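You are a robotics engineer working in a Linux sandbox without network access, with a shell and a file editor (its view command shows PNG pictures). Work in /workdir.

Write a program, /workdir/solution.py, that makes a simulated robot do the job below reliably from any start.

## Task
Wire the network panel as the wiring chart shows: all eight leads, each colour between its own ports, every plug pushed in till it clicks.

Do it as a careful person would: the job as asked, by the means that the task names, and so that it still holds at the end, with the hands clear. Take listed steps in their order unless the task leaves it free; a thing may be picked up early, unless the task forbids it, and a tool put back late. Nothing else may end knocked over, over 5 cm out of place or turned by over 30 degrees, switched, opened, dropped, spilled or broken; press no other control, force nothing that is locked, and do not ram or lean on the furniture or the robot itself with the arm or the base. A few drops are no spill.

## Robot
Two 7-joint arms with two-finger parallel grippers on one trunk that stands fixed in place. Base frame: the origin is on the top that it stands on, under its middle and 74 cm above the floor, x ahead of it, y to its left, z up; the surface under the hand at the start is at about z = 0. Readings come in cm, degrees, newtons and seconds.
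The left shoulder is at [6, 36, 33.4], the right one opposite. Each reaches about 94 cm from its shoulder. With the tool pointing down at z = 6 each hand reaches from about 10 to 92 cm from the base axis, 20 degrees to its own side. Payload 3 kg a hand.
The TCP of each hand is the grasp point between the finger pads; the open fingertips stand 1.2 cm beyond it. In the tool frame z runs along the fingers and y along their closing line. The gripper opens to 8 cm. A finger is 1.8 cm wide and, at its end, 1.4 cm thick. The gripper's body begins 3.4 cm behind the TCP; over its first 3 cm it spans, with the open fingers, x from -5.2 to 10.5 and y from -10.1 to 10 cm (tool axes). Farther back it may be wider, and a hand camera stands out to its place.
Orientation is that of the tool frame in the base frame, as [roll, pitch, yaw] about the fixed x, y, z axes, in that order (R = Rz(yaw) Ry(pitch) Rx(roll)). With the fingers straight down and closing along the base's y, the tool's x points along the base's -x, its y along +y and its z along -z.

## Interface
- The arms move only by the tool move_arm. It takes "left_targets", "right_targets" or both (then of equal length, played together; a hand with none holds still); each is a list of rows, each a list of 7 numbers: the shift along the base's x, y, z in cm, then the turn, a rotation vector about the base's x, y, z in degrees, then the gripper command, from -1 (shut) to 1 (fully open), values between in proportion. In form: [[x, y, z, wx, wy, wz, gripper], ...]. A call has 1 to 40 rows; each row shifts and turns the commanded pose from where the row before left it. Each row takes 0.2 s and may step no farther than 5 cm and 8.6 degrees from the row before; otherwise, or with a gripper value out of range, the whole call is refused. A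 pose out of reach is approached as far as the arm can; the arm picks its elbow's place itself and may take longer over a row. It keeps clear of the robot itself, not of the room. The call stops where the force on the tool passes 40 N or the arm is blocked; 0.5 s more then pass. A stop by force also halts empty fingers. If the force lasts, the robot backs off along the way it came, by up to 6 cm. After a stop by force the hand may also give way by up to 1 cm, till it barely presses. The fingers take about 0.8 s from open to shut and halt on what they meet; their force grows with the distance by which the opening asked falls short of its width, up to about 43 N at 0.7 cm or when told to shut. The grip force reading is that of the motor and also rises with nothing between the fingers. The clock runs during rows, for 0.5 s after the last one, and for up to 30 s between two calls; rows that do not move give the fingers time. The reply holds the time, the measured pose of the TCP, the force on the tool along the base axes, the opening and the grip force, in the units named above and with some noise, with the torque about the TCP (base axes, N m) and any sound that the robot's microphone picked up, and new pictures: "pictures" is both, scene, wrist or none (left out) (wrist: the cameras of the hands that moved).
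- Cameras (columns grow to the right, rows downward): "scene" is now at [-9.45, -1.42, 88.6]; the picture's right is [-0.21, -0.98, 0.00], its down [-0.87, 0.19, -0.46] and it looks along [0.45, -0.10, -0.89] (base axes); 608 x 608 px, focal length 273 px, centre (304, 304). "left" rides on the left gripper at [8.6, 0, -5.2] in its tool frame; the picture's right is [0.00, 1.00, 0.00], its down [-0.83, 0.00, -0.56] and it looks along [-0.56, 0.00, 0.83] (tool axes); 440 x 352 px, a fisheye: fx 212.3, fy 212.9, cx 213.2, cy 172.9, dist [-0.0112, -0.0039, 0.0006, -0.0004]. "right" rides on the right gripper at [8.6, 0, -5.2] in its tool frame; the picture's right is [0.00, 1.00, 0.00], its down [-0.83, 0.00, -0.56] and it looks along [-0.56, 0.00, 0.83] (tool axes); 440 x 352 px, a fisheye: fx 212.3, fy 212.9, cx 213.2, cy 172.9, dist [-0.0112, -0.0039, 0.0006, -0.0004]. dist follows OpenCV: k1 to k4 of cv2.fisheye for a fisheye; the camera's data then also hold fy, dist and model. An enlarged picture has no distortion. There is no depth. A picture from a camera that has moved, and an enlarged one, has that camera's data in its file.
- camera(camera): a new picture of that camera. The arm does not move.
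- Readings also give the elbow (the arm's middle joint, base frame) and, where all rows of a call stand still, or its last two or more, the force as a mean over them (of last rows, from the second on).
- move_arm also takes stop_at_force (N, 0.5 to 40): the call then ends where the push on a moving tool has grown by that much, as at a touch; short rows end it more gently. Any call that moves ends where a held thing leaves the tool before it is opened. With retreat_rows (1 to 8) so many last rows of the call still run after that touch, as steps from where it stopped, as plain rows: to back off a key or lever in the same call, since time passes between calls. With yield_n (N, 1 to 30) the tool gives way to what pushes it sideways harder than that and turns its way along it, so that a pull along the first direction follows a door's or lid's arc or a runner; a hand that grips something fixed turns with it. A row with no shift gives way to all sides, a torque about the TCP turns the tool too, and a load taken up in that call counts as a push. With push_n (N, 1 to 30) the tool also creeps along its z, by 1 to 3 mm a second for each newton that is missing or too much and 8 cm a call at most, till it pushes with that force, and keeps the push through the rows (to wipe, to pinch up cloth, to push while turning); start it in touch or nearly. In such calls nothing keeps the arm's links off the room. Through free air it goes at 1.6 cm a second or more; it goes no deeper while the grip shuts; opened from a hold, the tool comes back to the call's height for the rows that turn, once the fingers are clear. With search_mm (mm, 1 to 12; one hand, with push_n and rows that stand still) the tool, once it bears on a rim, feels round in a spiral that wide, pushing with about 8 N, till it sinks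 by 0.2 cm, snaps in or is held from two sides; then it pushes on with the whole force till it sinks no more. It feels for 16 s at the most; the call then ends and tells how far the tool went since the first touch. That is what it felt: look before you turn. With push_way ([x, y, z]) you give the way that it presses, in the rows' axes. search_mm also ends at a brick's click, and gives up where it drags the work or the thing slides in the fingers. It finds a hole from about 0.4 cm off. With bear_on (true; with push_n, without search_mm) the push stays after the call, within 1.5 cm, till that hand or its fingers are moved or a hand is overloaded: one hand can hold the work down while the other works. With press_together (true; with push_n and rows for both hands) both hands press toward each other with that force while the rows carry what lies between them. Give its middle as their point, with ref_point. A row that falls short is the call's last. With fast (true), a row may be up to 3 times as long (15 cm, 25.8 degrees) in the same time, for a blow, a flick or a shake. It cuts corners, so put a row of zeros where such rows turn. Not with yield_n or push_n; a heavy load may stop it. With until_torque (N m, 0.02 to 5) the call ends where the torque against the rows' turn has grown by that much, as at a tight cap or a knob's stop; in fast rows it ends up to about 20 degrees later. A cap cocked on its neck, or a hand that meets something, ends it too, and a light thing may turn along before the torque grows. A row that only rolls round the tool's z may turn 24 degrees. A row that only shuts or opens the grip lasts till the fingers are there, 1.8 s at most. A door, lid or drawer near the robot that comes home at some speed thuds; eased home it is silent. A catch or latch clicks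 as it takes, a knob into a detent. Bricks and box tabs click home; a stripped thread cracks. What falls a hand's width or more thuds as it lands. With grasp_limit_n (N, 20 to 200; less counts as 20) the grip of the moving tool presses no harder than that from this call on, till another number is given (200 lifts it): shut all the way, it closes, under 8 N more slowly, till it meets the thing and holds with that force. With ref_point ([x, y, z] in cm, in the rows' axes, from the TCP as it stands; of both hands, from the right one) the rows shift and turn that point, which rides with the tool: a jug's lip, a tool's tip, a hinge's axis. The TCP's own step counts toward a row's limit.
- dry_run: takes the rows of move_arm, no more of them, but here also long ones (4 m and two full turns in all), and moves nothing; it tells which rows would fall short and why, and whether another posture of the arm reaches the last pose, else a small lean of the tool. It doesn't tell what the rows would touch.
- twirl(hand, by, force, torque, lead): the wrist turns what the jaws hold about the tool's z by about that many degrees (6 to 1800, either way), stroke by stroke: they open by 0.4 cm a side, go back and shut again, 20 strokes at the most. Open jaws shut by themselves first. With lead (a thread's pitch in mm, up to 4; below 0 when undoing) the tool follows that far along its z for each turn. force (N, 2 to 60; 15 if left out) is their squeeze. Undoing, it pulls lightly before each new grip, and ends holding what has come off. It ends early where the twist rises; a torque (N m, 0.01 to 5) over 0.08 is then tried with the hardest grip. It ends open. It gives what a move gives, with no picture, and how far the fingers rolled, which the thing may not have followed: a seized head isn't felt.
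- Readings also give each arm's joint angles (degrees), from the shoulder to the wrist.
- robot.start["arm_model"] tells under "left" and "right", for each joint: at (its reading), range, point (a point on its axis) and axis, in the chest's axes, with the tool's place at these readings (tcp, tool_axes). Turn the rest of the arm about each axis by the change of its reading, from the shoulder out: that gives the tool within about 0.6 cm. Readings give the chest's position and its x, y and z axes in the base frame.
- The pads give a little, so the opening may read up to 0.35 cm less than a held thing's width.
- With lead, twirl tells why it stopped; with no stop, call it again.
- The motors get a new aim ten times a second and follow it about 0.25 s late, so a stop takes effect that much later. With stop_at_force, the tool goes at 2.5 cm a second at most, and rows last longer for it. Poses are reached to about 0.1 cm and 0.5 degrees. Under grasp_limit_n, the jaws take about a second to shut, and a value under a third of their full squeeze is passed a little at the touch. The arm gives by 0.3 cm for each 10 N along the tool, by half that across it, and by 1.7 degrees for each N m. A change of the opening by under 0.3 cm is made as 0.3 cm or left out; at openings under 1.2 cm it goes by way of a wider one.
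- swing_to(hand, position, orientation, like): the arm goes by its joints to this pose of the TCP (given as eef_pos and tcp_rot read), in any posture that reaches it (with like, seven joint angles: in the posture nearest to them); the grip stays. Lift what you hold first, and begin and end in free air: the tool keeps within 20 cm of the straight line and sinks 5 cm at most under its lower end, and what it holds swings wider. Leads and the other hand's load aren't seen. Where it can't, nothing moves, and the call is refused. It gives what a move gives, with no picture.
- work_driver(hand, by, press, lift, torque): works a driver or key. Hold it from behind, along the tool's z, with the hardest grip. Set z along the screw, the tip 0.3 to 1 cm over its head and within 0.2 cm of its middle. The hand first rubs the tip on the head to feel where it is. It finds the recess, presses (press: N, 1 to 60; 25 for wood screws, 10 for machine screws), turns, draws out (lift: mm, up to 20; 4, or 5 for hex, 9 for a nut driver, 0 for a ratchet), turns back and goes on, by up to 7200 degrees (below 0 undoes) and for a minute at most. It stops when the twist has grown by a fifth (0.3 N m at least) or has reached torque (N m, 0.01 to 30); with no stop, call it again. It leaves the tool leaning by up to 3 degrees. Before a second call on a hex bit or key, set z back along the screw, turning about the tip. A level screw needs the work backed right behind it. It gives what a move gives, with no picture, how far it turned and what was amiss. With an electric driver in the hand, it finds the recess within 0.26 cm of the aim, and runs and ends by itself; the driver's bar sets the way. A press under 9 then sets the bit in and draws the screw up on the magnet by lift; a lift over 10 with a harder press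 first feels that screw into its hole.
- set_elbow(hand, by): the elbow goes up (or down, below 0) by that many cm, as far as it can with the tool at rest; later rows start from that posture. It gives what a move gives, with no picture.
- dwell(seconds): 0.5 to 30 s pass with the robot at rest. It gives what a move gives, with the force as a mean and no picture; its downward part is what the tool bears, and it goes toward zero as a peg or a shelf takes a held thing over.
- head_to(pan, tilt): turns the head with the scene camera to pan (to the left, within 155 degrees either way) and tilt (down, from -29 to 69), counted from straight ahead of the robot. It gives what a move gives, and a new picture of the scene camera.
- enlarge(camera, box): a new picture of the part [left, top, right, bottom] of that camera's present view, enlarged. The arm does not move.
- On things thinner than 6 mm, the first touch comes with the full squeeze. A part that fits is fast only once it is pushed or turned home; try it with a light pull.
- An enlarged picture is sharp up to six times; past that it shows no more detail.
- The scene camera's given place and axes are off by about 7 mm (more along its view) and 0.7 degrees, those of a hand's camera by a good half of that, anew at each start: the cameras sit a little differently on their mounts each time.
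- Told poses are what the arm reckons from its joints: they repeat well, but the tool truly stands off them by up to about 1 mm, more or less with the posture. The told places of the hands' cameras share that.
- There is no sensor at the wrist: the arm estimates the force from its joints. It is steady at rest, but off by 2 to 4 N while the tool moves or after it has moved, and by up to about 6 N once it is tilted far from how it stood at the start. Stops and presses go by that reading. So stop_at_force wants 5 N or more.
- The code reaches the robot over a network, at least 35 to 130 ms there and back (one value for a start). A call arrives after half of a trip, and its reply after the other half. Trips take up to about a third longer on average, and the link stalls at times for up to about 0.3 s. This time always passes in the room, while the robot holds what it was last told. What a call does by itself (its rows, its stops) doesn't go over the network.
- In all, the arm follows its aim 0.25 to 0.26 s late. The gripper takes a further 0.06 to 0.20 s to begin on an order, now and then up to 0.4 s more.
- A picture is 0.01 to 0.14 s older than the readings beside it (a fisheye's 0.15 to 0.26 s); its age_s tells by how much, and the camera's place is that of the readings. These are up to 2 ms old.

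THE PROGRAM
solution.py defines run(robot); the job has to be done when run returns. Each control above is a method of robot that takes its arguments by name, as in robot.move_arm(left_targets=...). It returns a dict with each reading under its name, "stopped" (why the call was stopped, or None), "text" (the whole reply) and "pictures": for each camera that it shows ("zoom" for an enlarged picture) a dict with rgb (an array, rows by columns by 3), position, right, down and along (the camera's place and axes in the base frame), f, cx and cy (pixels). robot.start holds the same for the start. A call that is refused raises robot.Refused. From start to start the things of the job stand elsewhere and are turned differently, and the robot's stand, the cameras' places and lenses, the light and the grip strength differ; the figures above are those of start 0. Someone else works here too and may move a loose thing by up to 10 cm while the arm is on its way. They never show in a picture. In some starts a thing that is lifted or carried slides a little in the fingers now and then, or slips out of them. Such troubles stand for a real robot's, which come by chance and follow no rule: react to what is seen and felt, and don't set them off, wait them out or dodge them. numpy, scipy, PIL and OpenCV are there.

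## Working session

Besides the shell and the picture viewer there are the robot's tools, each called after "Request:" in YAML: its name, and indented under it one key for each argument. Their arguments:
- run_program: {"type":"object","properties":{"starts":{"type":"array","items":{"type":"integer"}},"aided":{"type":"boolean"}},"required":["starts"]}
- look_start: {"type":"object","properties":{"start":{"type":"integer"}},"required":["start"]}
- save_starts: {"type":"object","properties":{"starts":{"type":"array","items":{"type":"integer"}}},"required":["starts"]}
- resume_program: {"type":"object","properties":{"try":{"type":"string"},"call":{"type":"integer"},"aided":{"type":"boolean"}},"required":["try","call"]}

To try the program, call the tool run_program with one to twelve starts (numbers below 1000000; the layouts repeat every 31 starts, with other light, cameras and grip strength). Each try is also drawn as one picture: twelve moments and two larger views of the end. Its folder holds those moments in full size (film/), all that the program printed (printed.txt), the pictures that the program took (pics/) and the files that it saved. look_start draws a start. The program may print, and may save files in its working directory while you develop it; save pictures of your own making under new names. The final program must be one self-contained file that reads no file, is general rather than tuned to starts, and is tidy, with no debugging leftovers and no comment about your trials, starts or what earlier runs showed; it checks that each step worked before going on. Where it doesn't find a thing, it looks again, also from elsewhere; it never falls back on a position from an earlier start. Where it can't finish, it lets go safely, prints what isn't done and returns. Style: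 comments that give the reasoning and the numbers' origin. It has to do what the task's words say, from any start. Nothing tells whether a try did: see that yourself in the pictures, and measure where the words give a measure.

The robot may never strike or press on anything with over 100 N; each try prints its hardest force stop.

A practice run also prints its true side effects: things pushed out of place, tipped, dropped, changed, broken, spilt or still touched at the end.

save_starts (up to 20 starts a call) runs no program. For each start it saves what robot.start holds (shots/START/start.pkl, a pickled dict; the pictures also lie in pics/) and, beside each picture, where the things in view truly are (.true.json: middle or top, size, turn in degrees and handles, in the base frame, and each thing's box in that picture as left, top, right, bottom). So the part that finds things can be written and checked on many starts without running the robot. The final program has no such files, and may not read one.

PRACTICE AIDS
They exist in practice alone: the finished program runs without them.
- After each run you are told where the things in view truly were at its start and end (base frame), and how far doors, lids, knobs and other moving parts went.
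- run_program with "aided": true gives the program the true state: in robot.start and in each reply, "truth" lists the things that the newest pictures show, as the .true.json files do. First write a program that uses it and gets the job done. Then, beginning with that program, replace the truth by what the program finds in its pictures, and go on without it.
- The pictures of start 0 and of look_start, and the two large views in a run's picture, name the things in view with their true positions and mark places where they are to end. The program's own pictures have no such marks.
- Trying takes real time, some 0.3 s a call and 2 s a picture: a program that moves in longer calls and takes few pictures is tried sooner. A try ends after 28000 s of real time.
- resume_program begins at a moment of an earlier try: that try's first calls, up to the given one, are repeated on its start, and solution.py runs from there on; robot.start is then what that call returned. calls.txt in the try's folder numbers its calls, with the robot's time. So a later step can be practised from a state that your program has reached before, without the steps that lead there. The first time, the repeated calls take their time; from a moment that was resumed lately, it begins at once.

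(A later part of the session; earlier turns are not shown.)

```bash
cd /workdir && cat src/e_job.py
```

```text
# ---------------------------------------------------------------- the hand's shape, and how it holds a plug

# The chart, in the order of work. At a front port the hand's camera comes down on
# the rear port behind it, so each front port is filled before the one behind.
CHART = [("white", "THERMOSTAT USB", "ROUTER USB"), ("green", "ROUTER LAN 2", "LOCK HUB LAN"),
         ("yellow", "MODEM LAN", "ROUTER WAN"), ("blue", "ROUTER LAN 1", "DOORBELL LAN"),
         ("black", "SUPPLY B", "ROUTER POWER"), ("black", "SUPPLY C", "LOCK HUB POWER"),
         ("black", "SUPPLY A", "MODEM POWER"), ("black", "SUPPLY D", "DOORBELL POWER")]

# Points on the hand behind its fingers, in the tool frame: the body's edges, the camera, the block opposite.
HAND_POINTS = np.array(
    [(sign * x, y, z) for x, z in ((1.3, -3.4), (2, -4.5), (2.9, -10.5)) for sign in (1, -1) for y in range(-10, 11)]
    + [(x, y, z) for x, z in ((9.15, -4.85), (7.3, -6.1), (10.8, -6.8), (-5.2, -4.4)) for y in (-1.2, 0, 1.2)])

# A plug's frame in the tool frame. At 33 degrees to the fingers the cord misses the palm and the
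# camera stays 1 cm above the panel; 2.05 cm behind the front face the fingertips stay 0.5 cm above it.
GRIP_ANGLE = 33
GRIP = Pose(np.zeros(3), turn([0, GRIP_ANGLE, 0])) @ Pose([-0.25, 0, 2.05], np.eye(3))
PARK = {h: Pose([46, 52 * SIDE[h], 32], tool_frame(90 * SIDE[h])) for h in HANDS}  # out of the scene camera's way
TRAVEL = 30  # above this height the fingers clear the chart, whose top is at 26.5
OVER_CORDS = 10  # a tip that high over the panel clears the arches of the leads that are plugged in
MOST_TROUBLES, MOST_ROUNDS = 8, 3  # for each lead


def backed(pose, distance):
    return pose.shifted(-distance * pose.R[:, 2])


def raised(pose, height):
    return pose.shifted(max(height - pose.p[2], 0) * UP)


def camera_side(pose):
    """The level direction in which a hand's camera stands out."""
    return unit(np.cross(UP, pose.R[:, 1]))


def leaning(pose, lean):
    return Pose(pose.p, tool_frame(heading_of(camera_side(pose)), lean))


def halfway(hand, a, b):
    """A pose between two others that leads the wrist round the way its last joint allows."""
    s, middle = SIDE[hand], (a.p + b.p) / 2

    def bearing(point):  # from the shoulder
        return heading_of(point - [6, 36 * s, 0])
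    # That joint turns the camera outward from the arm's bearing by 135 degrees, give or take 164.
    twists = [wrap(s * (heading_of(camera_side(pose)) - bearing(pose.p)) - 135) + 135 for pose in (a, b)]
    return Pose(middle, tool_frame(bearing(middle) + s * np.mean(twists)))


def gripped_width(kind):
    return PLUGS[kind][0][1] - 0.08  # the pads give a little


def is_cord(width):
    return 0.15 < width < 0.65


class Trouble(Exception):
    """A step did not work; what to do next follows from what the hands still hold."""


class Hold:
    """What a hand holds: a plug of some kind, or with none the cord."""

    def __init__(self, kind, width, grip=None, level=GRIP_ANGLE - 90):
        self.kind, self.width = kind, width
        self.grip = grip  # the plug's frame in the tool frame; None for one that was picked off the table
        self.level = level  # the hand's lean at which the plug lies level
        self.fit_to_plug = grip is not None


# ---------------------------------------------------------------- the job

class Wiring:
    """Wires one lead after the other.

    A plug lying on the table can only be gripped from above, which is of no use for plugging
    it in. So one hand lifts the lead, the other takes the plug that then hangs down, and the
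    first lets go and takes its own plug as that hangs in turn. Each then plugs in its end."""

    def __init__(self, robot):
        self.rig = Rig(robot)
        self.panel = {}  # the panel's frame as each hand measures it
        self.holds, self.seated = {}, set()

    def go(self, paths, step=4.5, gently=False):
        if not self.rig.move(paths, step, gently):
            raise Trouble(self.rig.reply["stopped"] or "a hand fell short of its aim")

    def park(self, hands):
        """Backs empty hands off whatever they were at and takes them out of the way."""
        rig, paths = self.rig, {}
        for hand in hands:
            if not rig.is_at(hand, PARK[hand]):
                clear = backed(rig.pose(hand), 9 if rig.pose(hand).p[2] < TRAVEL else 0)
                above = raised(clear, TRAVEL)
                paths[hand] = [clear, above, halfway(hand, above, PARK[hand]), PARK[hand]]
        if paths and not rig.move(paths):
            for hand in paths:  # a swing has to begin in free air
                rig.move({hand: [raised(rig.pose(hand), TRAVEL)]})
        for hand in hands:
            rig.restore_posture(hand, PARK[hand])

    # ------------------------------------------------------------ getting to know the place

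    def survey(self):
        """Finds panel and chart, and calibrates the three cameras on the panel's ports."""
        rig = self.rig
        self.park(HANDS)
        for _ in range(3):
            scene = rig.look("scene", [35, 0, 0], 55)
            rough = find_panel(scene)
            if rough is None:
                continue
            close = rig.look("scene", rough.outward([5, 0, 0]), 25)
            _, seen, agreeing = adjust([close], rough)
            if agreeing >= 8 and all(self.calibrate(hand, seen) for hand in HANDS):
                break
        else:
            raise Trouble("the panel was not found")
        panel = self.panel["left"]
        rig.gains["scene"] = rig.gains["scene"] * colour_gains([close], seen)
        error = close.told.inverse() @ panel @ seen.inverse() @ close.camera
        rig.camera_error["scene"] = np.append(error.p, turn_between(np.eye(3), error.R))
        self.table, self.bare_panel = panel.p[2] - TOP, self.look_at_panel()
        self.chart = find_chart(rig.look("scene", panel.outward([22, 0, -TOP]), 38), panel)
        if self.chart is None:
            raise Trouble("the chart was not found")
        # Leads change hands left of the panel, where one that falls lands on the table. The
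        # right arm reaches up to y = 29 there, and the hands' bodies stand out 10 cm toward the chart.
        self.stage = np.array([min(44, self.chart.outward([-3, CHART_HALF_WIDTH, 0])[0]), min(panel.p[1] + 30, 29), 0])

    def calibrate(self, hand, rough):
        rig, s, views = self.rig, SIDE[hand], []
        # Headings and leans far apart tell the camera's error from the panel's place.
        for heading, lean, u, v, distance in [(150, -15, 8, 0, 25), (90, -5, 6, 8, 22), (0, 15, 6, 9, 21),
                                              (0, -22, 6, 0, 26), (0, 15, 6, -9, 21)]:
            point = rough.outward([u, s * v, 0])
            rig.move({hand: [rig.aimed_at(hand, point, distance, rough.R @ tool_frame(s * heading, lean))]})
            views.append(rig.look(hand, point, 13))
        self.park([hand])
        error, panel, agreeing = adjust(views, rough)
        if agreeing < 25:  # the five views show about 55
            return False
        rig.camera_error[hand], self.panel[hand] = error, panel
        rig.gains[hand] = rig.gains[hand] * colour_gains(views, panel)
        return True

    def look_at_panel(self):
        return self.rig.look("scene", self.panel["left"].outward([5, 0, 0]), 23)

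    def inspect(self):
        """Checks that no plug has been pulled out again."""
        self.park(HANDS)
        view = self.look_at_panel()
        for name in sorted(self.seated):
            if looks_empty(view, self.bare_panel, self.panel["left"], name):
                print(f"the plug has come out of {name}")
                self.seated.remove(name)

    def ground(self, points, margin):
        """The height of the table, panel, plugged-in plugs or chart under these points, or within `margin` of them."""
        u, v, _ = np.moveaxis(self.panel["left"].inward(points), -1, 0)
        height = np.where((abs(u - 4.5) < 10 + margin) & (abs(v) < 19 + margin), TOP, 0)
        for name in self.seated:
            near = np.hypot(u - PORTS[name][0], v - PORTS[name][1]) < 0.75 + margin
            height = np.where(near, TOP + BODY_LENGTH + BOOT_LENGTH, height)
        behind, across, _ = np.moveaxis(self.chart.inward(points), -1, 0)
        sheet = (behind + margin) * np.tan(np.radians(CHART_SLOPE))
        return np.maximum(height, np.where(abs(across) < CHART_HALF_WIDTH + margin, sheet, 0))

    def is_clear(self, tool, margin):
        points = tool.outward(HAND_POINTS)
        return (points[:, 2] > self.ground(points, margin) + 0.3).all()

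    # ------------------------------------------------------------ picking a lead off the table

    def spots(self, view, kind, middle, half, per_cm):
        """Plugs of the lead's colour (with no kind: stretches of its cord) on the free table around a point."""
        frame = Pose([*middle[:2], self.table + (0.6 if kind else 0.25)], np.eye(3))
        grid = level_grid(frame, (-half - 3, half + 3), (-half - 3, half + 3), per_cm)
        # A place counts where neither it nor the line of sight to it meets the panel or the chart.
        toward = (view.camera.p - grid) / (view.camera.p[2] - grid[..., 2:])
        free = np.all([self.ground(grid + height * toward, 0.5) <= height for height in (0, 2.5, 6, 12, 24)], axis=0)
        inner = abs(grid - frame.p).max(2) < half
        return lying_spots(view, self.colour, kind, grid, free & inner & view.holds(view.project(grid), 25))

    def from_above(self, spot, kind, lean):
        """The hand's pose that grips at a spot. Beside a plug the fingertips stay over any cord that lies there."""
        a = np.radians(abs(lean))
        gap = 0.45 if kind and not lean else 0.2
        return Pose([*spot.p[:2], self.table + gap + 1.2 * np.cos(a) + 0.9 * np.sin(a)], tool_frame(heading_of(spot.R[:, 0]), lean))

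    def approach(self, hand, tool):
        above = raised(leaning(tool, 0), TRAVEL)
        return [halfway(hand, self.rig.aim[hand], above), above, raised(tool, 10)]

    def way_to(self, spot, kind):
        """A hand that can grip at this spot, and its lean there; or None."""
        if any(np.linalg.norm(spot.p[:2] - place) < 1.5 for place in self.failed):
            return None
        for hand in sorted(HANDS, key=lambda h: -SIDE[h] * (spot.p[1] - self.panel[h].p[1])):
            for lean in (0, -25, 25):  # upright, the hand reaches neither near its shoulder nor near the chart
                tool = self.from_above(spot, kind, lean)
                if self.is_clear(tool, 1.0) and self.rig.reaches({hand: self.approach(hand, tool) + [tool]}):
                    return hand, lean
        return None

    def grip_lying(self, spot, kind, hand, lean):
        """Looks again from close by, where a lead that was moved meanwhile is missed, and grips."""
        rig = self.rig
        self.failed.append(spot.p[:2])  # until it has worked
        rig.opening[hand] = gripped_width(kind) + 1.2 if kind else 1.8
        self.go({hand: self.approach(hand, self.from_above(spot, kind, lean))})
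        view, period = rig.look(hand, spot.p, 7), 360 if kind else 180

        def turned(other):
            return wrap(heading_of(other.R[:, 0]) - heading_of(spot.R[:, 0]), period)
        found = [(score - 0.05 * np.linalg.norm(other.p - spot.p), other)
                 for score, _, other in self.spots(view, kind, spot.p, 3.5, 10) if score > 0.5 and abs(turned(other)) < 50]
        if not found:
            raise Trouble("it does not lie where it seemed to")
        closer = max(found, key=lambda f: f[0])[1]
        tool = self.from_above(Pose(closer.p, about_z(turned(closer)) @ spot.R), kind, lean)
        if not self.is_clear(tool, 0.5):
            raise Trouble("there is no room to grip it")
        self.go({hand: [raised(tool, 9), raised(tool, 4.2)]})
        rig.move({hand: [tool]}, step=1.5, stop_at_force=10)
        if rig.pose(hand).p[2] > tool.p[2] + (0.45 if kind else 0.2):
            raise Trouble("the fingers came down on something")
        width = rig.grip(hand, 0)
        held = kind and min((k for k in PLUGS if k.startswith(kind)), key=lambda k: abs(gripped_width(k) - width))
        if not (abs(gripped_width(held) - width) < 0.2 if kind else is_cord(width)):
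            raise Trouble(f"the fingers closed to {width} cm")
        self.holds[hand] = Hold(held, width, level=lean)
        self.failed.clear()

    def pick(self):
        """Grips a plug of the lead or, where none can be gripped, its cord."""
        rig, kind, panel = self.rig, KIND[self.colour], self.panel["left"]
        self.park(HANDS)
        middles = [np.array([40, panel.p[1] + 35 * side, 0]) for side in (1, -1)]
        views = [(rig.look("scene", middle, 29), middle) for middle in middles]
        plugs = [found for view, middle in views for found in self.spots(view, kind, middle, 30, 6)]
        least = max([0.5] + [0.7 * score for score, _, _ in plugs])
        # By preference a plug with room beside it, and the far one, from which the lead peels off toward the robot.
        plugs = [spot for score, _, spot in sorted(plugs, key=lambda f: 0.6 * f[1] - f[0] - 0.008 * f[2].p[0]) if score >= least]
        for spot in plugs:
            way = self.way_to(spot, kind)
            if way:
                return self.grip_lying(spot, kind, *way)

        def merit(found):  # a clear stretch close to a plug is surest to belong to the loose lead
            return found[0] - found[1] - 0.03 * min([15] + [abs(np.linalg.norm(found[2].p - plug.p) - 7) for plug in plugs])
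        cords = [found for view, middle in views for found in self.spots(view, None, middle, 30, 6)]
        for _, _, spot in sorted(cords, key=merit, reverse=True)[:12]:
            for either_way in (spot, spot.nudged([0, 0, 0, 0, 0, 180])):
                way = self.way_to(either_way, None)
                if way:
                    return self.grip_lying(either_way, None, *way)
        self.failed.clear()
        raise Trouble("no part of the lead lies where it can be gripped")

    def lift(self, hand):
        """Lifts the lead till it hangs free, and returns the pose reached."""
        now, hold = self.rig.pose(hand), self.holds[hand]
        path = [raised(now, 8), raised(now, 8), raised(now, 42)]
        if hold.grip is None and now.p[2] < 8:
            # With the plug's tip turned up, a lead that lies across this one slides off it.
            # Drawn back as it rises, it peels off the table instead of dragging over the others.
            back = -camera_side(now) * (hold.kind is not None)
            tipped = leaning(now, max(hold.level - 35, -35))
            paths = [[raised(now, 5), raised(pose, 13).shifted(2 * back), raised(pose, 30).shifted(6 * back),
                      raised(leaning(now, 0), 42).shifted(8 * back)] for pose in (tipped, now)]
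            path = next((p for p in paths if self.rig.reaches({hand: p})), path)
        self.go({hand: path}, gently=True)
< truncated lines 282-329 >
...15, 24))]  # any closer, the hand meets the cord
        sights, last = [], None
        for look in range(6):  # two views agree only once the plug has stopped swinging
            self.go({hand: [stations[look % 2]]})
            sights = sights[-1:] + [Sight(rig.look(hand, middle, 7.5), self.colour, kind)]
            if look == 0:
                continue
            located, score = locate_plug(sights, expected, (5, 5, 4))
            if score < 0.4 and look > 1:
                break
            fits = [fit_plug(sights, located.nudged([0, 0, 0, 0, 0, twist]), [1, 1, 1, 15, 15, 30])
                    for twist in ((0,) if kind == "power" else (0, -30, 30, -60, 60, 90))]
            plug, quality = max(fits, key=lambda fit: fit[1])
            # A plug at rest fits to 0.6 or more, a swinging one to about 0.35; against a poor background it fits less.
            steady = last is not None and np.linalg.norm(plug.p - last.p) < 0.25
            if score > 0.4 and quality > (0.3 if steady else 0.58):
                return plug, sights
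            last = plug
        return None

    def see_hanging(self, hand):
        """As `watch`. A kinked cord takes its plug elsewhere, and then the holder's camera helps to seek it."""
        expected = Pose(self.stage + 13 * UP, tool_frame(90 * SIDE[hand]))
        found = self.watch(hand, expected)
        if found is None:
            expected = expected.shifted(3 * UP)
            sights = [Sight(self.rig.look(h, expected.p, 15), self.colour, KIND[self.colour]) for h in HANDS]
            located = [locate_plug(sights, expected.nudged([0, 0, 0, a, b, 0]), (11, 11, 8), 0.4)
                       for a in (0, 30, -30) for b in (0, 30, -30)]
            best, score = max(located, key=lambda place: place[1])
            found = self.watch(hand, best) if score > 0.35 else None
        if found is None:
            raise Trouble("no plug was seen hanging still")
        return found

    def facing(self, hand, plug):
        """The plug's frame as this hand is to hold it, of those that its shape allows the one that faces the hand most."""
        kind, z = self.seats[hand][0], plug.R[:, 2]
        y = unit(np.cross(z, [0, SIDE[hand], 0]))
        if kind != "power":  # a round plug has no twist; a flat one is the same after half a turn
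            across = plug.R[:, 0 if kind == "lan across" else 1]
            y = across if across @ y > 0 else -across
        return Pose(plug.p, np.column_stack([np.cross(y, z), y, z]))

    def take_hanging(self, hand):
        """Lets the other hand dangle the lead over the stage, and grips the plug that hangs down."""
        rig, holder, kind = self.rig, OTHER[hand], self.seats[hand][0]
        self.dangle(holder)
        seen, sights = self.see_hanging(hand)
        plug = self.facing(hand, seen)
        side = cord_side(sights, plug)
        # Where the plug's faces are turned too far, the holder turns the lead about the plug, by preference
        # toward the front. The hands would meet at that if they did not lean away from each other.
        twist = wrap(heading_of(plug.R[:, 0]) - 90 * SIDE[hand], 180)
        by = 0 if abs(twist) < 25 else wrap(20 * SIDE[holder] - twist, 180) - 20 * SIDE[holder]
        turns = [Pose(plug.p, about_z(a)) @ Pose(-plug.p, np.eye(3)) for a in np.linspace(0, by, 8)]
        circle = [t @ rig.aim[holder] for t in turns]
        plug = self.facing(hand, turns[-1] @ seen)
        if abs(by) > 45:
            side = 1 if plug.inward(circle[-1].p)[1] > 0 else -1
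        # The block behind the fingers would push the cord, and with it the plug, ahead of it. Rolled by
        # 16 degrees and coming in 2.2 cm to one side, it passes beside the cord; the pads then right the plug,
        # which gives way to them by a millimetre or two.
        pivot = Pose([0, 0, -1.75], np.eye(3))
        tool = plug @ pivot.nudged([-0.1, 0, 0.15, -16 * side, 0, 0]) @ pivot.inverse() @ GRIP.inverse()
        aside = tool.shifted(-2.2 * side * plug.R[:, 1])
        self.go({hand: [aside.shifted(6 * plug.R[:, 0])]})
        if by:
            self.go({holder: circle + circle[-1:] * 6}, step=1, gently=True)
        self.go({hand: [aside, tool, tool]}, step=1.7)
        width = self.shut_on_plug(hand)
        if abs(width - gripped_width(kind)) > 0.12:
            rig.grip(hand, 8)
            self.go({hand: [aside, aside.shifted(6 * plug.R[:, 0]), self.staged(hand, 16, 22, 25)]}, step=3)
            raise Trouble(f"the fingers closed to {width} cm")
        self.holds[hand] = Hold(kind, width, GRIP)
        self.go({hand: [tool.shifted(2 * UP), self.staged(hand, 7, 26, 20)],
                 holder: [circle[0].shifted([0, SIDE[holder], -2]), self.staged(holder, 7, 26, 20)]})
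        self.check_grip(hand)

    def shut_on_plug(self, hand):
        return self.rig.grip(hand, 0)

    def check_grip(self, hand, least=0.62):
        """Measures how the plug sits in the fingers, where it may have slid; returns how well it was seen."""
        hold, tool = self.holds[hand], self.rig.pose(hand)
        view = self.rig.look(hand, (tool @ GRIP).outward([0, 0, -1.1]), 3.4)
        plug, quality = fit_held(view, hold.kind, tool @ GRIP)  # about 0.8; under 0.6 where the plug has swivelled
        hold.grip = tool.inverse() @ plug
        off_axis, _, behind = hold.grip.inward([0, 0, 0])
        # The fingertips, 1.5 cm below the TCP, must stay over the panel till the plug is home.
        # Held by its very end or edge, a plug swivels in the fingers under the push.
        if quality < least or not 1.6 < -behind < 2.85 or not -0.4 < off_axis < (0.75 if hold.kind == "power" else 0.95):
            hold.fit_to_plug = False
            raise Trouble("the plug sits badly in the fingers")
        return quality

    def hand_over(self, hand):
        """Leaves the lead to the other hand, letting go where the plug has hardly any way to fall."""
        holder = OTHER[hand]
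        self.go({hand: [raised(self.rig.pose(hand), 24), self.staged(hand, 7, 26, 20), self.staged(hand, 5, 18, 15)],
                 holder: [raised(self.rig.pose(holder), 24), self.staged(holder, 7, 26, 20), self.dangling(holder)]})
        del self.holds[hand]
        self.rig.grip(hand, 8)
        self.go({hand: [self.staged(hand, 13, 22, 15)]})

    # ------------------------------------------------------------ plugging in

    def choose_seat(self, hand, port):
        """How the hand is to hold its plug, and the plug's frame when home. Close to the chart the hand turns outward."""
        kind, s = PORTS[port][2], SIDE[hand]
        ways = {"usb": [(kind, 0)], "lan": [(kind, 0), ("lan across", 90 * s)], "power": [(kind, 0), (kind, 55 * s)]}
        seats = [(k, port_frame(self.panel[hand], port) @ Pose(np.zeros(3), tool_frame(heading)))
                 for k, heading in ways[kind][:2 if PORTS[port][0] else 1]]
        return next((seat for seat in seats if self.is_clear(seat[1] @ GRIP.inverse(), 1.0)), seats[-1])

    def over_port(self, hand, height, tilt=0):
        """The hand's pose that has its plug's tip that high over the port, tilted about the tip."""
        kind, seat = self.seats[hand]
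        tip = Pose([0, 0, PLUGS[kind][1][2]], np.eye(3))
        return seat.nudged([0, 0, -height, 0, tilt, 0]) @ tip.inverse() @ self.holds[hand].grip.inverse()

    def depth(self, hand):
        return self.over_port(hand, 0).p[2] - self.rig.pose(hand).p[2]

    def escorted(self, hand, path, before):
        """Both hands' paths, as one goes to its port and the other, with the lead's other end, waits 15 cm off.

        `before` gives the waiting hand's earlier poses from its last. The cord's 26 cm allow it to stay over the arches."""
        other, panel, port = OTHER[hand], self.panel[hand], self.seats[hand][1].p
        for u, v, heading in ((0, 15, 90), (6, 14.5, 90), (0, 16, 45), (6, 15, 45)):
            wait = Pose(port + panel.R @ [u, v * SIDE[other], OVER_CORDS + 3], panel.R @ tool_frame(heading * SIDE[other], 20))
            paths = {hand: path, other: before(wait) + [wait]}
            if self.rig.reaches(paths):
                break
        return paths

    def carry_to_port(self, hand):
        hover = self.over_port(hand, 4)
        high = Pose(hover.p + 13 * UP, tool_frame(90 * SIDE[hand], 20))
        self.go(self.escorted(hand, [high, self.over_port(hand, OVER_CORDS + 1), hover],
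                              lambda wait: [wait.shifted(7 * UP), wait.shifted(2 * UP)]))

    def plug_in(self, hand):
        rig, length, quality = self.rig, PLUGS[self.holds[hand].kind][1][2], 0
        # A plug jams when it leans by over 2 degrees, and its lean in the fingers is what the camera sees least well.
        for tilt in (0, 3, -3, 6, -6):
            quality = self.check_grip(hand, max(quality - 0.12, 0.62))
            self.go({hand: [self.over_port(hand, 1.2, tilt), self.over_port(hand, 0.25, tilt)]}, step=1.5)
            rig.sounds.clear()
            rig.press(hand, -UP, 20, 8, yield_n=3)  # yielding, the tip follows the port's chamfer
            if not rig.heard("snap") and self.depth(hand) < 0.4:
                rig.press(hand, -UP, 20, 4, search_mm=4)
            if not rig.heard("snap") and self.depth(hand) > 0.2:
                rig.press(hand, -UP, 28, 8, yield_n=3)
            if rig.heard("snap") and self.depth(hand) > length - 0.5:
                self.seated.add(self.ports[hand])
                return self.let_go(hand)
            self.go({hand: [rig.pose(hand).shifted(2 * UP), self.over_port(hand, 4)]}, step=1.2)
        self.holds[hand].fit_to_plug = False
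        raise Trouble(f"the plug did not click into {self.ports[hand]}")

    def let_go(self, hand):
        self.rig.grip(hand, self.holds.pop(hand).width + 0.7)  # the next plug may stand 3.4 cm away
        self.park([hand])

    def unplug(self, hand):
        """Takes the plugged-in end out again, so that the lead can hang and its other end be gripped anew."""
        rig, other, (kind, seat) = self.rig, OTHER[hand], self.seats[hand]
        tool = seat @ GRIP.inverse()
        self.park([h for h in HANDS if h not in self.holds])
        rig.opening[hand] = gripped_width(kind) + 0.9
        above = raised(backed(tool, 9), TRAVEL)
        path = [PARK[hand], halfway(hand, PARK[hand], above), above, backed(tool, 9), backed(tool, 3)]
        up = raised(rig.pose(other), TOP + OVER_CORDS + 3)
        self.go(self.escorted(hand, path, lambda wait: [up, wait, wait, wait]) if other in self.holds else {hand: path})
        self.go({hand: [tool]}, step=1)
        width = rig.grip(hand, 0)
        self.seated.discard(self.ports[hand])
        if abs(width - gripped_width(kind)) > 0.2:
            raise Trouble(f"there is no plug in {self.ports[hand]}")
        self.holds[hand] = Hold(kind, width, GRIP)
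        self.go({hand: [tool.shifted(3 * UP)]}, step=0.7)

    # ------------------------------------------------------------ one lead, and all

    def next_step(self):
        to_plug = [hand for hand in HANDS if self.ports[hand] not in self.seated]
        unfit = [hand for hand, hold in self.holds.items() if not hold.fit_to_plug]
        if len(to_plug) == 1:
            hand = to_plug[0]
            if hand in self.holds and hand not in unfit:
                high = self.over_port(hand, OVER_CORDS)
                self.go({hand: [raised(self.rig.pose(hand), high.p[2]), high, self.over_port(hand, 4)]}, step=3)
                self.plug_in(hand)
            else:
                self.unplug(OTHER[hand])
        elif len(self.holds) == 2 and unfit:
            self.hand_over(min(unfit, key=lambda h: self.holds[h].kind is not None))
        elif len(self.holds) == 2:
            # Front ports come first, and of two in a row the outer: there the arm has least room to wait.
            hand = min(HANDS, key=lambda h: (PORTS[self.ports[h]][0], -abs(PORTS[self.ports[h]][1])))
            self.carry_to_port(hand)
            self.plug_in(hand)
        elif self.holds:
            (holder, hold), = self.holds.items()
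            self.take_hanging(OTHER[holder]) if hold.kind else self.lay_out(holder)
        else:
            self.pick()

    def recover(self):
        """After trouble: notes what has slipped out of the fingers, and clears away the hands that hold nothing."""
        rig = self.rig
        rig.call("dwell", seconds=0.8)  # for the fingers to shut
        for hand, hold in list(self.holds.items()):
            if is_cord(rig.width(hand)):
                self.holds[hand] = Hold(None, rig.width(hand), level=0)
            elif abs(rig.width(hand) - hold.width) > 0.35:
                del self.holds[hand]
        empty = [hand for hand in HANDS if hand not in self.holds]
        for hand in empty:
            if rig.opening[hand] == 0:
                rig.grip(hand, rig.width(hand) + 1.3)
        self.park(empty)

    def put_down(self):
        """Empties the hands without letting the lead fall."""
        if self.seated.intersection(self.ports.values()):
            for hand in list(self.holds):
                self.let_go(hand)
        if len(self.holds) == 2:
            self.hand_over(min(HANDS, key=lambda h: self.holds[h].fit_to_plug))
        for hand in list(self.holds):
            self.park([OTHER[hand]])
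            self.lay_out(hand)

    def wire(self, colour, *ports):
        """Plugs in both ends of a lead, or gives up; the hands end empty."""
        self.colour, self.failed, self.layings = colour, [], 0
        self.ports = dict(zip(HANDS, sorted(ports, key=lambda name: -PORTS[name][1])))
        self.seats = {hand: self.choose_seat(hand, self.ports[hand]) for hand in HANDS}
        troubles = in_a_row = 0
        while troubles < MOST_TROUBLES + 2 and (self.holds or troubles < MOST_TROUBLES and not self.seated.issuperset(ports)):
            try:
                if self.holds and (in_a_row >= 3 or troubles >= MOST_TROUBLES):  # better begun afresh
                    self.put_down()
                else:
                    self.next_step()
                in_a_row = 0
            except Trouble as trouble:
                print(f"{colour} lead: {trouble}")
                troubles, in_a_row = troubles + 1, in_a_row + 1
                self.recover()
        for hand in list(self.holds):
            self.let_go(hand)

    def wire_all(self):
        rounds = dict.fromkeys(CHART, 0)
        while True:
            left = [lead for lead in CHART if not self.seated.issuperset(lead[1:]) and rounds[lead] < MOST_ROUNDS]
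            if not left:
                return
            rounds[left[0]] += 1
            self.wire(*left[0])
            self.inspect()


def run(robot):
    job = Wiring(robot)
    try:
        job.survey()
        job.wire_all()
    except Trouble as trouble:
        print(trouble)
    missing = [name for name in PORTS if name not in job.seated]
    print("not plugged in: " + ", ".join(missing) if missing else "all eight leads are plugged in")
```

```bash
cd /workdir && sed -n 275,335p src/e_job.py; cat src/d_table.py
```

```text
            # Drawn back as it rises, it peels off the table instead of dragging over the others.
            back = -camera_side(now) * (hold.kind is not None)
            tipped = leaning(now, max(hold.level - 35, -35))
            paths = [[raised(now, 5), raised(pose, 13).shifted(2 * back), raised(pose, 30).shifted(6 * back),
                      raised(leaning(now, 0), 42).shifted(8 * back)] for pose in (tipped, now)]
            path = next((p for p in paths if self.rig.reaches({hand: p})), path)
        self.go({hand: path}, gently=True)
        return path[-1]

    def lay_out(self, hand):
        """Lays the held lead down beside the panel, moving ahead as it sinks so that the cord trails behind."""
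        rig, s = self.rig, SIDE[hand]
        R = tool_frame(10 * s, max(self.holds[hand].level, -45))
        places = [Pose([x, self.panel[hand].p[1] + s * v, self.table + 3.2], R) for x in (54, 47) for v in (38, 33, 43, 28)]
        places = [place for place in places if abs(place.p[1]) < 52 and self.is_clear(place, 2)] or places[-1:]
        self.layings += 1
        end = places[self.layings % len(places)]
        start = Pose([36, end.p[1], TRAVEL], tool_frame(10 * s))
        lifted = self.lift(hand)
        self.go({hand: [halfway(hand, lifted, raised(start, 42)), raised(start, 36), start]}, gently=True)
        self.go({hand: [end]}, step=2.5)
        del self.holds[hand]
        rig.grip(hand, 3)

    # ------------------------------------------------------------ changing hands

    def staged(self, hand, outward, height, lean):
        """A pose at the stage, that far out on the hand's own side, with its camera facing outward."""
        return Pose(self.stage + [0, SIDE[hand] * outward, height], tool_frame(90 * SIDE[hand], lean))

    def dangling(self, hand):
        """The pose from which the lead's free plug hangs over the stage, its front face 13 cm up."""
        hold = self.holds[hand]
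        return self.staged(hand, 6.5, 37, 15 + hold.level) if hold.grip is None else self.staged(hand, 5.5, 34, -15)

    def dangle(self, holder):
        """Lets the lead hang over the stage, and brings the other hand near."""
        rig, hand = self.rig, OTHER[holder]
        now, goal, ready = rig.pose(holder), self.dangling(holder), self.staged(hand, 16, 30, 5)
        rig.opening[hand] = 8
        if np.linalg.norm(now.p - goal.p) > 15:
            lifted = self.lift(holder)
            self.go({holder: [halfway(holder, lifted, raised(goal, 42)), goal],
                     hand: [halfway(hand, rig.aim[hand], ready), ready]}, gently=True)
        elif not rig.is_at(holder, goal):
            self.go({holder: [now, goal], hand: [halfway(hand, rig.aim[hand], ready), ready]}, gently=True)
        elif np.linalg.norm(rig.pose(hand).p - ready.p) > 15:
            self.go({hand: [halfway(hand, rig.aim[hand], ready), ready]})

    def watch(self, hand, expected):
        """The frame of the plug that hangs about as expected, and the views that show it; or None."""
        rig, s, kind = self.rig, SIDE[hand], KIND[self.colour]
        middle = expected.outward([0, 0, -2])
        stations = [rig.aimed_at(hand, middle, distance, tool_frame(90 * s + swing, lean))
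                    for swing, lean, distance in ((18, 5, 27), (-18, 15, 24))]  # any closer, the hand meets the cord
        sights, last = [], None
        for look in range(6):  # two views agree only once the plug has stopped swinging
            self.go({hand: [stations[look % 2]]})
            sights = sights[-1:] + [Sight(rig.look(hand, middle, 7.5), self.colour, kind)]
            if look == 0:
                continue


# ---------------------------------------------------------------- seeing what lies on the table

CORD = 0.45  # a cord's thickness
CHART_HALF_WIDTH, CHART_SLOPE = 21.4, 60


class Probe:
    """Takes means of a level picture over boxes, each given in cm from every one of the chosen pixels."""

    def __init__(self, image, chosen, per_cm):
        self.image, self.pixels, self.per_cm = image, np.argwhere(chosen)[:30000], per_cm

    def mean(self, heading, along, across):
        counts = [int(np.clip(abs(b - a) / 0.2, 2, 16)) for a, b in (along, across)]
        u, v = np.meshgrid(*(a + (b - a) * (np.arange(n) + 0.5) / n for (a, b), n in zip((along, across), counts)))
        offsets = np.column_stack([u.ravel(), v.ravel()]) @ about_z(heading)[:2, :2].T * self.per_cm
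        rows, columns = (np.float32(self.pixels[:, k, None]) + np.float32(offsets[:, k]) for k in (0, 1))
        return cv2.remap(self.image, columns, rows, cv2.INTER_LINEAR, borderMode=cv2.BORDER_REPLICATE).mean(1)

    def sides(self, heading, along, inner, outer):
        """The means over a box to the left and its twin to the right."""
        return np.array([self.mean(heading, along, (side * inner, side * outer)) for side in (1, -1)])


def find_chart(view, panel):
    """The frame of the chart's foot, by the lower edge and corners of the pale sheet behind the panel; or None."""
    per_cm, half = 4, CHART_HALF_WIDTH
    grid = level_grid(Pose(panel.p * [1, 1, 0], panel.R), (16.5, 45), (-45, 45), per_cm)
    pale = np.log(view.sample(view.rgb, grid)[..., 2].astype(np.float32) + 20)  # paper has over twice the wood's blue
    probe = Probe(pale, np.roll(pale, -2, 0) - np.roll(pale, 2, 0) > 0.2, per_cm)
    best_score, best = 0.4, None
    for yaw in range(-15, 16) if len(probe.pixels) else ():
        edge = probe.sides(yaw, (0, 0.6), 0, half) - probe.sides(yaw, (-0.6, 0), 0, half)
        corners = probe.sides(yaw, (0, 2), half - 1, half) - probe.sides(yaw, (0, 2), half, half + 1)
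        scores = (edge + 0.6 * corners).mean(0)
        if scores.max() > best_score:
            best_score, best = scores.max(), Pose(grid[tuple(probe.pixels[scores.argmax()])], panel.R @ about_z(yaw))
    # A wooden lip hides the foot, which lies 1 cm before the edge that shows.
    return best and best.nudged([-1.0, 0, 0, 0, 0, 0])


def lying_scores(probe, kind, heading):
    """About 1 on a plug lying with its tip toward `heading`; with no kind, on a stretch of cord that runs that way."""
    if kind is None:  # the fingers need the room on both sides
        halves = [probe.mean(heading, part, (-0.15, 0.15)) for part in ((-1.2, 0), (0, 1.2))]
        return np.min(halves, axis=0) - probe.sides(heading, (-1.2, 1.2), 0.5, 2.2).sum(0)
    half, front = PLUGS[kind][0][1] / 2, BODY_LENGTH / 2
    # A cord, however it lies, leaves one of the body's four quarters empty. Boot and cord tell the rear from the tip.
    body = np.min([probe.sides(heading, part, 0.15, half - 0.05) for part in ((-front, 0), (0, front))], axis=(0, 1))
    beside = probe.sides(heading, (-front - 1.2, front), half + 0.2, half + 0.7).mean(0)
    rear = probe.mean(heading, (-3.2, -front), (-CORD / 2, CORD / 2)) - probe.mean(heading, (front + 0.8, 3.6), (-0.4, 0.4))
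    return 0.8 * (body - 1.3 * beside) + 0.2 * rear


def lying_spots(view, colour, kind, grid, allowed):
    """Where on a level grid a plug (or, with no kind, a cord) of that colour lies, best first.

    Each spot is (score, crowding, pose): the second tells how much of the room for the fingers
    on either side is taken by leads, and the pose has its x along the plug toward the tip."""
    per_cm = round(1 / np.linalg.norm(grid[1, 0] - grid[0, 0]))
    like = view.sample(likeness(view.rgb, colour), grid)
    narrow, wide = (cv2.blur(like, (round(cm * per_cm),) * 2) for cm in (0.9 if kind else 0.3, 5))
    chosen = allowed & (narrow > 0.65) & (wide < 0.55)
    if not chosen.any():
        return []
    probe = Probe(like, chosen, per_cm)
    clutter = Probe(view.sample(np.max([likeness(view.rgb, other) for other in KIND], axis=0), grid), chosen, per_cm)
    headings = np.arange(-180, 180, 6) if kind else np.arange(-90, 90, 6)
    scores = np.array([lying_scores(probe, kind, heading) for heading in headings])
    best, points, spots = scores.max(0), grid[tuple(probe.pixels.T)], []
    while len(spots) < 24 and best.max() > 0.3:
        i = best.argmax()
        heading = headings[scores[:, i].argmax()]
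        crowded = clutter.sides(heading, (-1.3, 1.3), 1.0, 2.4)[:, i].sum()
        spots.append((float(best[i]), float(crowded), Pose(points[i], about_z(heading))))
        best[np.linalg.norm(points - points[i], axis=1) < 2.4] = 0
    return spots
```

```bash
cd /workdir && cat src/x9.py; cat tmp/dev.py tmp/t12.py tmp/lg.py tmp/kin.py; ls; ls runs 2>/dev/null | tail -30
```

```text
# ======== development only
import pickle, time, traceback, sys
LOG = []
def flat(o):
    if isinstance(o, (View, Pose)): return {'_': type(o).__name__, **{k: flat(v) for k, v in o.__dict__.items()}}
    if isinstance(o, dict): return {k: flat(v) for k, v in o.items()}
    if isinstance(o, (list, tuple)): return [flat(v) for v in o]
    return o
def dgrip(g):
    t = g.inward([0,0,0]); return f"a{np.degrees(np.arctan2(g.R[0,2], g.R[2,2])):.1f} tcp{t.round(2)}"
def descr(p):
    z=p.R[:,2]; return f"{p.p.round(1)} ax{np.degrees(z[:2]).round(0)} hd{heading_of(p.R[:,0]):.0f}"
JOB = []
def P(*a): print(f"[{JOB[0].rig.reply['clock']:.0f}s c{JOB[0].rig.n}]", *a)
_call = Rig.call
def call(self, control, **a):
    self.n = getattr(self, 'n', 0) + 1; t = time.time(); r = _call(self, control, **a)
    self.spent = getattr(self, 'spent', {}); self.spent[control] = round(self.spent.get(control, 0) + time.time() - t)
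    if control == 'swing_to': P('swing', a['hand'])
    for l in r['text'].splitlines():
        if l.startswith('heard') and 'snap' not in l: P(l)
    if r['stopped'] and 'sank' not in r['stopped']: P('STOP', r['stopped'][:110])
    return r
Rig.call = call
_reaches = Rig.reaches
def reaches(self, paths):
    self.n += 1; ok = _reaches(self, paths)
    if not ok and sys._getframe(1).f_code.co_name != 'way_to': P('no reach', sys._getframe(1).f_code.co_name, {h: p[-1].p.round(0).tolist() for h, p in paths.items()})
    return ok
Rig.reaches = reaches
_move = Rig.move
def move(self, paths, *a, **k):
    ok = _move(self, paths, *a, **k)
    if not ok:
        P('  text:', ' | '.join(l for l in self.reply['text'].splitlines() if not l.startswith(('left_', 'right_', 'clock', 'chest', 'head', 'stop', 'heard')) and 'allow' not in l)[:250])
        for h, p in paths.items(): P('short', h, p[-1].p.round(1), (self.pose(h).p - p[-1].p).round(1), turn_between(p[-1].R, self.pose(h).R).round(0), self.reply[h+'_joint angles'])
    return ok
Rig.move = move
_look = Rig.look
def look(self, name, point, radius):
    v = _look(self, name, point, radius); j = JOB[0]
    LOG.append(dict(tag=sys._getframe(1).f_code.co_name, name=name, view=v, point=np.array(point), n=self.n, colour=getattr(j, 'colour', None),
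                    tool=self.pose(name) if name != 'scene' else None, truth=self.reply.get('truth'), fits=[]))
    return v
Rig.look = look
_fit = fit_plug
def fit_plug(sights, guess, *a, **k):
    r = _fit(sights, guess, *a, **k); LOG[-1]['fits'].append((sights[0].kind, guess, *r)); return r
_press = Rig.press
def press(self, hand, way, force, rows, **o):
    _press(self, hand, way, force, rows, **o); j = JOB[0]
    e = j.seats[hand][1].inverse() @ self.pose(hand) @ j.holds[hand].grip
    P('   press', force, 'search' if 'search_mm' in o else '', 'off', e.p[:2].round(2), 'depth', round(j.depth(hand), 2), turn_between(np.eye(3), e.R).round(1), 'SNAP' if self.heard('snap') else '')
Rig.press = press
def wrapm(name, after):
    f = getattr(Wiring, name)
    def g(self, *a, **k):
        r = f(self, *a, **k); after(self, r, *a); return r
    setattr(Wiring, name, g)
wrapm('calibrate', lambda s, r, h, _: P('calib', h, r, s.rig.camera_error[h].round(2), s.panel[h].p.round(2) if r else '', s.rig.gains[h].round(2), s.rig.reply[h+'_joint angles']))
wrapm('survey', lambda s, r: P('chart', s.panel['left'].inward(s.chart.p).round(1), round(heading_of(s.panel['left'].R[:,0]),1), round(heading_of(s.chart.R[:,0]),1), 'stage', s.stage.round(1)))
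wrapm('choose_seat', lambda s, r, h, p: P('==', p, h, r[0], round(heading_of(r[1].R[:,0]))))
def sp(s, r, v, kind, *a): LOG[-1].setdefault('spots', []).append((kind, r))
wrapm('spots', sp)
wrapm('grip_lying', lambda s, r, t, k, h, l: P(' gripped', h, k, 'lean', l, s.rig.pose(h).p.round(1), 'moved', (s.rig.pose(h).p - t.p)[:2].round(1), s.rig.width(h), [(round(a, 2), round(b, 2)) for a, b, _ in LOG[-1]['spots'][0][1][:2]]))
def hang(s, r, h):
    qs = []
    for e in LOG[::-1]:
        if e['tag'] != 'watch' or not e['fits']: break
        qs.insert(0, round(max(f[3] for f in e['fits']), 2))
    P(' hang', h, descr(r[0].shifted(-s.stage)), qs, [round(f[3], 2) for f in LOG[-1]['fits']])
wrapm('see_hanging', hang)
_side = cord_side
def cord_side(sights, plug):
    r = _side(sights, plug); LOG[-1]['side'] = r; return r
_held = fit_held
def fit_held(view, kind, guess):
    r = _held(view, kind, guess); LOG[-1]['fits'].append((kind, guess, *r))
    P('  grip', LOG[-1]['name'], (LOG[-1]['tool'].inverse() @ r[0]).inward([0,0,0]).round(2), round(r[1], 2)); return r
wrapm('lay_out', lambda s, r, h: P(' laid out'))
wrapm('unplug', lambda s, r, h: P(' unplugged'))
def shut(self, hand):
    rig = self.rig; T = rig.pose(hand); side = LOG[-1].get('side')
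    if EXTRA: rig.look(hand, (T @ GRIP).outward([0,0,-1.1]), 4)
    w = rig.grip(hand, 0); P('  shut', w, 'side', side); return w
Wiring.shut_on_plug = shut
_recover = Wiring.recover
def recover(self):
    self.rig.look('scene', [35, 5, 5], 45); _recover(self); P(' holds', {h: (x.kind, x.fit_to_plug) for h, x in self.holds.items()})
Wiring.recover = recover
def save():
    j = JOB[0]; st = {k: v for k, v in j.__dict__.items() if k in ('panel', 'chart', 'stage', 'table')}
    st.update(camera_error=j.rig.camera_error, gains=j.rig.gains, posture=j.rig.posture)
    pickle.dump(flat(dict(log=LOG, state=st)), open('log.pkl', 'wb'))
_init = Wiring.__init__
def init(self, robot): JOB.append(self); _init(self, robot); self.rig.n = 0
Wiring.__init__ = init
EXTRA = False
_run = run
def run(robot):
    t = time.time()
    try: _run(robot)
    except Exception: traceback.print_exc(file=sys.stdout)
    finally:
        j = JOB[0]; P('wall', round(time.time() - t), j.rig.spent)
        save()
import sys, pickle, glob, importlib, numpy as np, cv2
sys.path.insert(0,'/workdir')
import types
S=types.ModuleType('S'); src=''.join(open(f).read() for f in sorted(glob.glob('/workdir/src/[a-w]_*.py'))); open('/workdir/tmp/lib.py','w').write(src)
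sys.path.insert(0,'/workdir/tmp'); import lib as S
from lib import *
def unflat(o):
    if isinstance(o,dict):
        d={k:unflat(v) for k,v in o.items() if k!='_'}
        if '_' in o:
            c=getattr(S,o['_']); x=c.__new__(c); x.__dict__.update(d); return x
        return d
    if isinstance(o,list): return [unflat(v) for v in o]
    return o
def load(f): return unflat(pickle.load(open(f,'rb')))
def tile(ims,cols,cell,out='/workdir/tmp/a.png'):
    o=[]
    for im in ims:
        s=cell/max(im.shape[:2]); im=cv2.resize(im,None,fx=s,fy=s,interpolation=cv2.INTER_AREA if s<1 else cv2.INTER_CUBIC)
        c=np.zeros((cell,cell,3),'u1'); c[:im.shape[0],:im.shape[1]]=im[:cell,:cell]; o.append(c)
    while len(o)%cols: o.append(0*o[0])
    cv2.imwrite(out,np.vstack([np.hstack(o[i:i+cols]) for i in range(0,len(o),cols)])[...,::-1])
def draw(view,kind,plug,half=3.2,size=330,src=None):
    c=view.project(plug.outward([0,0,-1.1])); k=view.f/np.linalg.norm(plug.p-view.camera.p); s=size/(2*half*k)
    M=np.array([[s,0,size/2-s*c[0]],[0,s,size/2-s*c[1]]]); im=cv2.warpAffine(view.rgb if src is None else src,M,(size,size),flags=cv2.INTER_CUBIC)
    p,n,t=outline(view,kind,plug)
    for q in view.project(plug.outward(p))@M[:,:2].T+M[:,2]: cv2.circle(im,(int(round(q[0])),int(round(q[1]))),0,(255,0,255),2)
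    return im
def descr(p):
    z=p.R[:,2]; return f"{p.p.round(2)} axis {np.degrees(z[:2]).round(1)} twist {wrap(heading_of(p.R[:,1]),180):.1f}"
import sys; sys.path.insert(0,'/workdir/tmp')
from dev import *
# usage: run tags(comma) from to cols cell
L=load(f'/workdir/runs/{sys.argv[1]}/log.pkl')['log']; tags=sys.argv[2].split(','); a,b=int(sys.argv[3]),int(sys.argv[4]); ims=[]
for e in L:
    if a<=e['n']<=b and (e['tag'] in tags or tags==['all']):
        v=e['view']; im=v.rgb.copy()
        if e['fits']:
            k,g,p,q=max(e['fits'],key=lambda f:f[3])
            for c in v.project(p.outward(outline(v,k,p)[0])): cv2.circle(im,(int(c[0]),int(c[1])),1,(255,0,255),-1)
        for kind,sp in e.get('spots',[]):
            for sc,_,s in sp[:8]:
                c,d=v.project(np.array([s.p,s.outward([2,0,0])])).astype(int); col=(255,0,255) if kind else (0,255,255)
                cv2.arrowedLine(im,tuple(map(int,c)),tuple(map(int,d)),col,2); cv2.putText(im,f"{sc:.2f}",(int(c[0])+6,int(c[1])),0,.6,col,2)
        cv2.putText(im,f"c{e['n']} {e['tag']} {e['name']}",(3,28),0,im.shape[0]/650,(255,255,0),2); ims.append(im)
print(len(ims)); tile(ims,int(sys.argv[5]),int(sys.argv[6]),out='/workdir/tmp/'+(sys.argv[7] if len(sys.argv)>7 else 'a')+'.png')
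import sys,re
L=open(f'/workdir/runs/{sys.argv[1]}/printed.txt').read().splitlines(); a,b=int(sys.argv[2]),int(sys.argv[3]); c=0; out=[]; cur=''
for l in L:
    m=re.match(r'\[(\d+)s c(\d+)\]\s*(.*)',l)
    if m: c=int(m[2]); t=m[3]
    else: t='!! '+re.sub(r'^\w+ lead: ','',l)[:70]
    if not a<=c<=b or t.startswith(('swing','holds','STOP','calib')) or t.strip()=='text:': continue
    t=re.sub(r'\s+',' ',t).replace('[ ','[').replace(' ]',']').replace('left','L').replace('right','R')
    if t.startswith('=='): t='\n'+f'{m[1]}s '+t if ' L ' in t else t
    elif t.startswith('hang'): t=f'c{c} '+re.sub(r' \[[^\[]*\]$','',t)
    elif t.startswith('press'):
        k=re.match(r'press (\d+) (search)? ?off (\[.*?\]) depth (\S+) \[(\S+) (\S+) (\S+)\] ?(SNAP)?',t); t=f"p{k[1]}{'s' if k[2] else ''} d{k[4]} t{float(k[6]):.0f}{' SNAP'+k[3] if k[8] else ''}"
    elif t.startswith('shut'): continue
    elif t.startswith('text'): t=f'c{c} '+re.sub(r'.*?\(row \d+: ','',t)[:60]
    elif t.startswith('short'): t=t[:t.index(']')+1] if len(sys.argv)<5 else t
    elif t.startswith('gripped'): t=f'c{c} '+re.sub(r'moved.*?\] ','',t)
    elif t.startswith('grip'): t=re.sub(r'grip (\w) \[(\S+) \S+ (\S+)\]',r'g\1(\2,\3)',t)
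    elif t.startswith('!!') or t.startswith('heard'): t=f'c{c} '+t
    out.append(t)
print(' | '.join(out))
import sys; sys.path.insert(0,'/workdir/tmp')
from dev import *
from scipy.optimize import least_squares
M=pickle.load(open('/workdir/shots/0/start.pkl','rb'))['arm_model']; CH=np.array([0,0,33.38])
def fk(h,q):
    m=M[h]; T=Pose(np.zeros(3),np.eye(3)); pts=[]; axes=[]
    for i in range(7):
        p=np.array(m['point'][i])+CH; a=np.array(m['axis'][i]); pts.append(T.outward(p)); axes.append(T.R@a)
        R=turn(unit(a)*(q[i]-m['at'][i])); T=T@Pose(p-R@p,R)
    return T@Pose(np.array(m['tcp'])+CH,np.array(m['tool_axes']).T),np.array(pts),np.array(axes)
def like(h,pose):
    s=SIDE[h]; b=heading_of(pose.p-[6,36*s,0]); tw=wrap(s*(heading_of(camera_side(pose))-b)-135)+135
    return np.array([-s*b,0,0,120,0,60,tw-180])
def ik(h,pose,q3=0,q0=None):
    q0=like(h,pose) if q0 is None else q0
    def f(q):
        T,_,_=fk(h,q); return np.concatenate([T.p-pose.p,turn_between(pose.R,T.R)*.5,[(q[2]-q3)*.1]])
    r=least_squares(f,q0); return r.x,np.linalg.norm(r.fun[:6])
def caps(h,q):
    T,p,a=fk(h,q); z=T.R[:,2]
    return {'upper':(p[0],p[3],6),'fore':(p[3],p[4],5.5),'j6':(p[4],T.p-20.7*z,5),'wrist':(T.p-11*z,T.p-26*z,4.4),
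            'body':(T.outward([0,-8,-7]),T.outward([0,8,-7]),3.3),'fing':(T.outward([0,-4,-1]),T.outward([0,4,-1]),2),'cam':(T.outward([9,0,-6.5]),T.outward([-3.5,0,-6.5]),2)}
def gap(ql,qr):
    t=np.linspace(0,1,12)[:,None]; best=(99,)
    for k,(a,b,r) in caps('left',ql).items():
        for l,(c,d,s) in caps('right',qr).items():
            g=np.linalg.norm((a+t*(b-a))[:,None]-(c+t*(d-c))[None],axis=2).min()-r-s
            best=min(best,(round(g,1),k,l))
    return best
if __name__=='__main__':
    print(gap([153.3, 20.6, -136.5, 153.4, 44.8, 46.9, -107.6],[27.7, 9.3, 23.1, 113.1, -2.0, 55.9, -38.6]))
    T,p,a=fk('left',[153.3, 20.6, -136.5, 153.4, 44.8, 46.9, -107.6]); print(T.p,p.round(1))
    T,p,a=fk('right',[27.7, 9.3, 23.1, 113.1, -2.0, 55.9, -38.6]); print(T.p,p.round(1))
mk
pics
runs
shots
solution.py
src
start0
tmp
009_start0
010_start0
011_start13
012_start2
013_start2
014_start2
015_start2
016_start2
017_start2
018_start13
018_start7
019_start3
019_start5
019_start7
020_start31
020_start32
020_start35
020_start36
020_start37
020_start39
020_start40
020_start41
020_start42
020_start43
020_start45
020_start46
021_start33
021_start34
021_start36
021_start38
```

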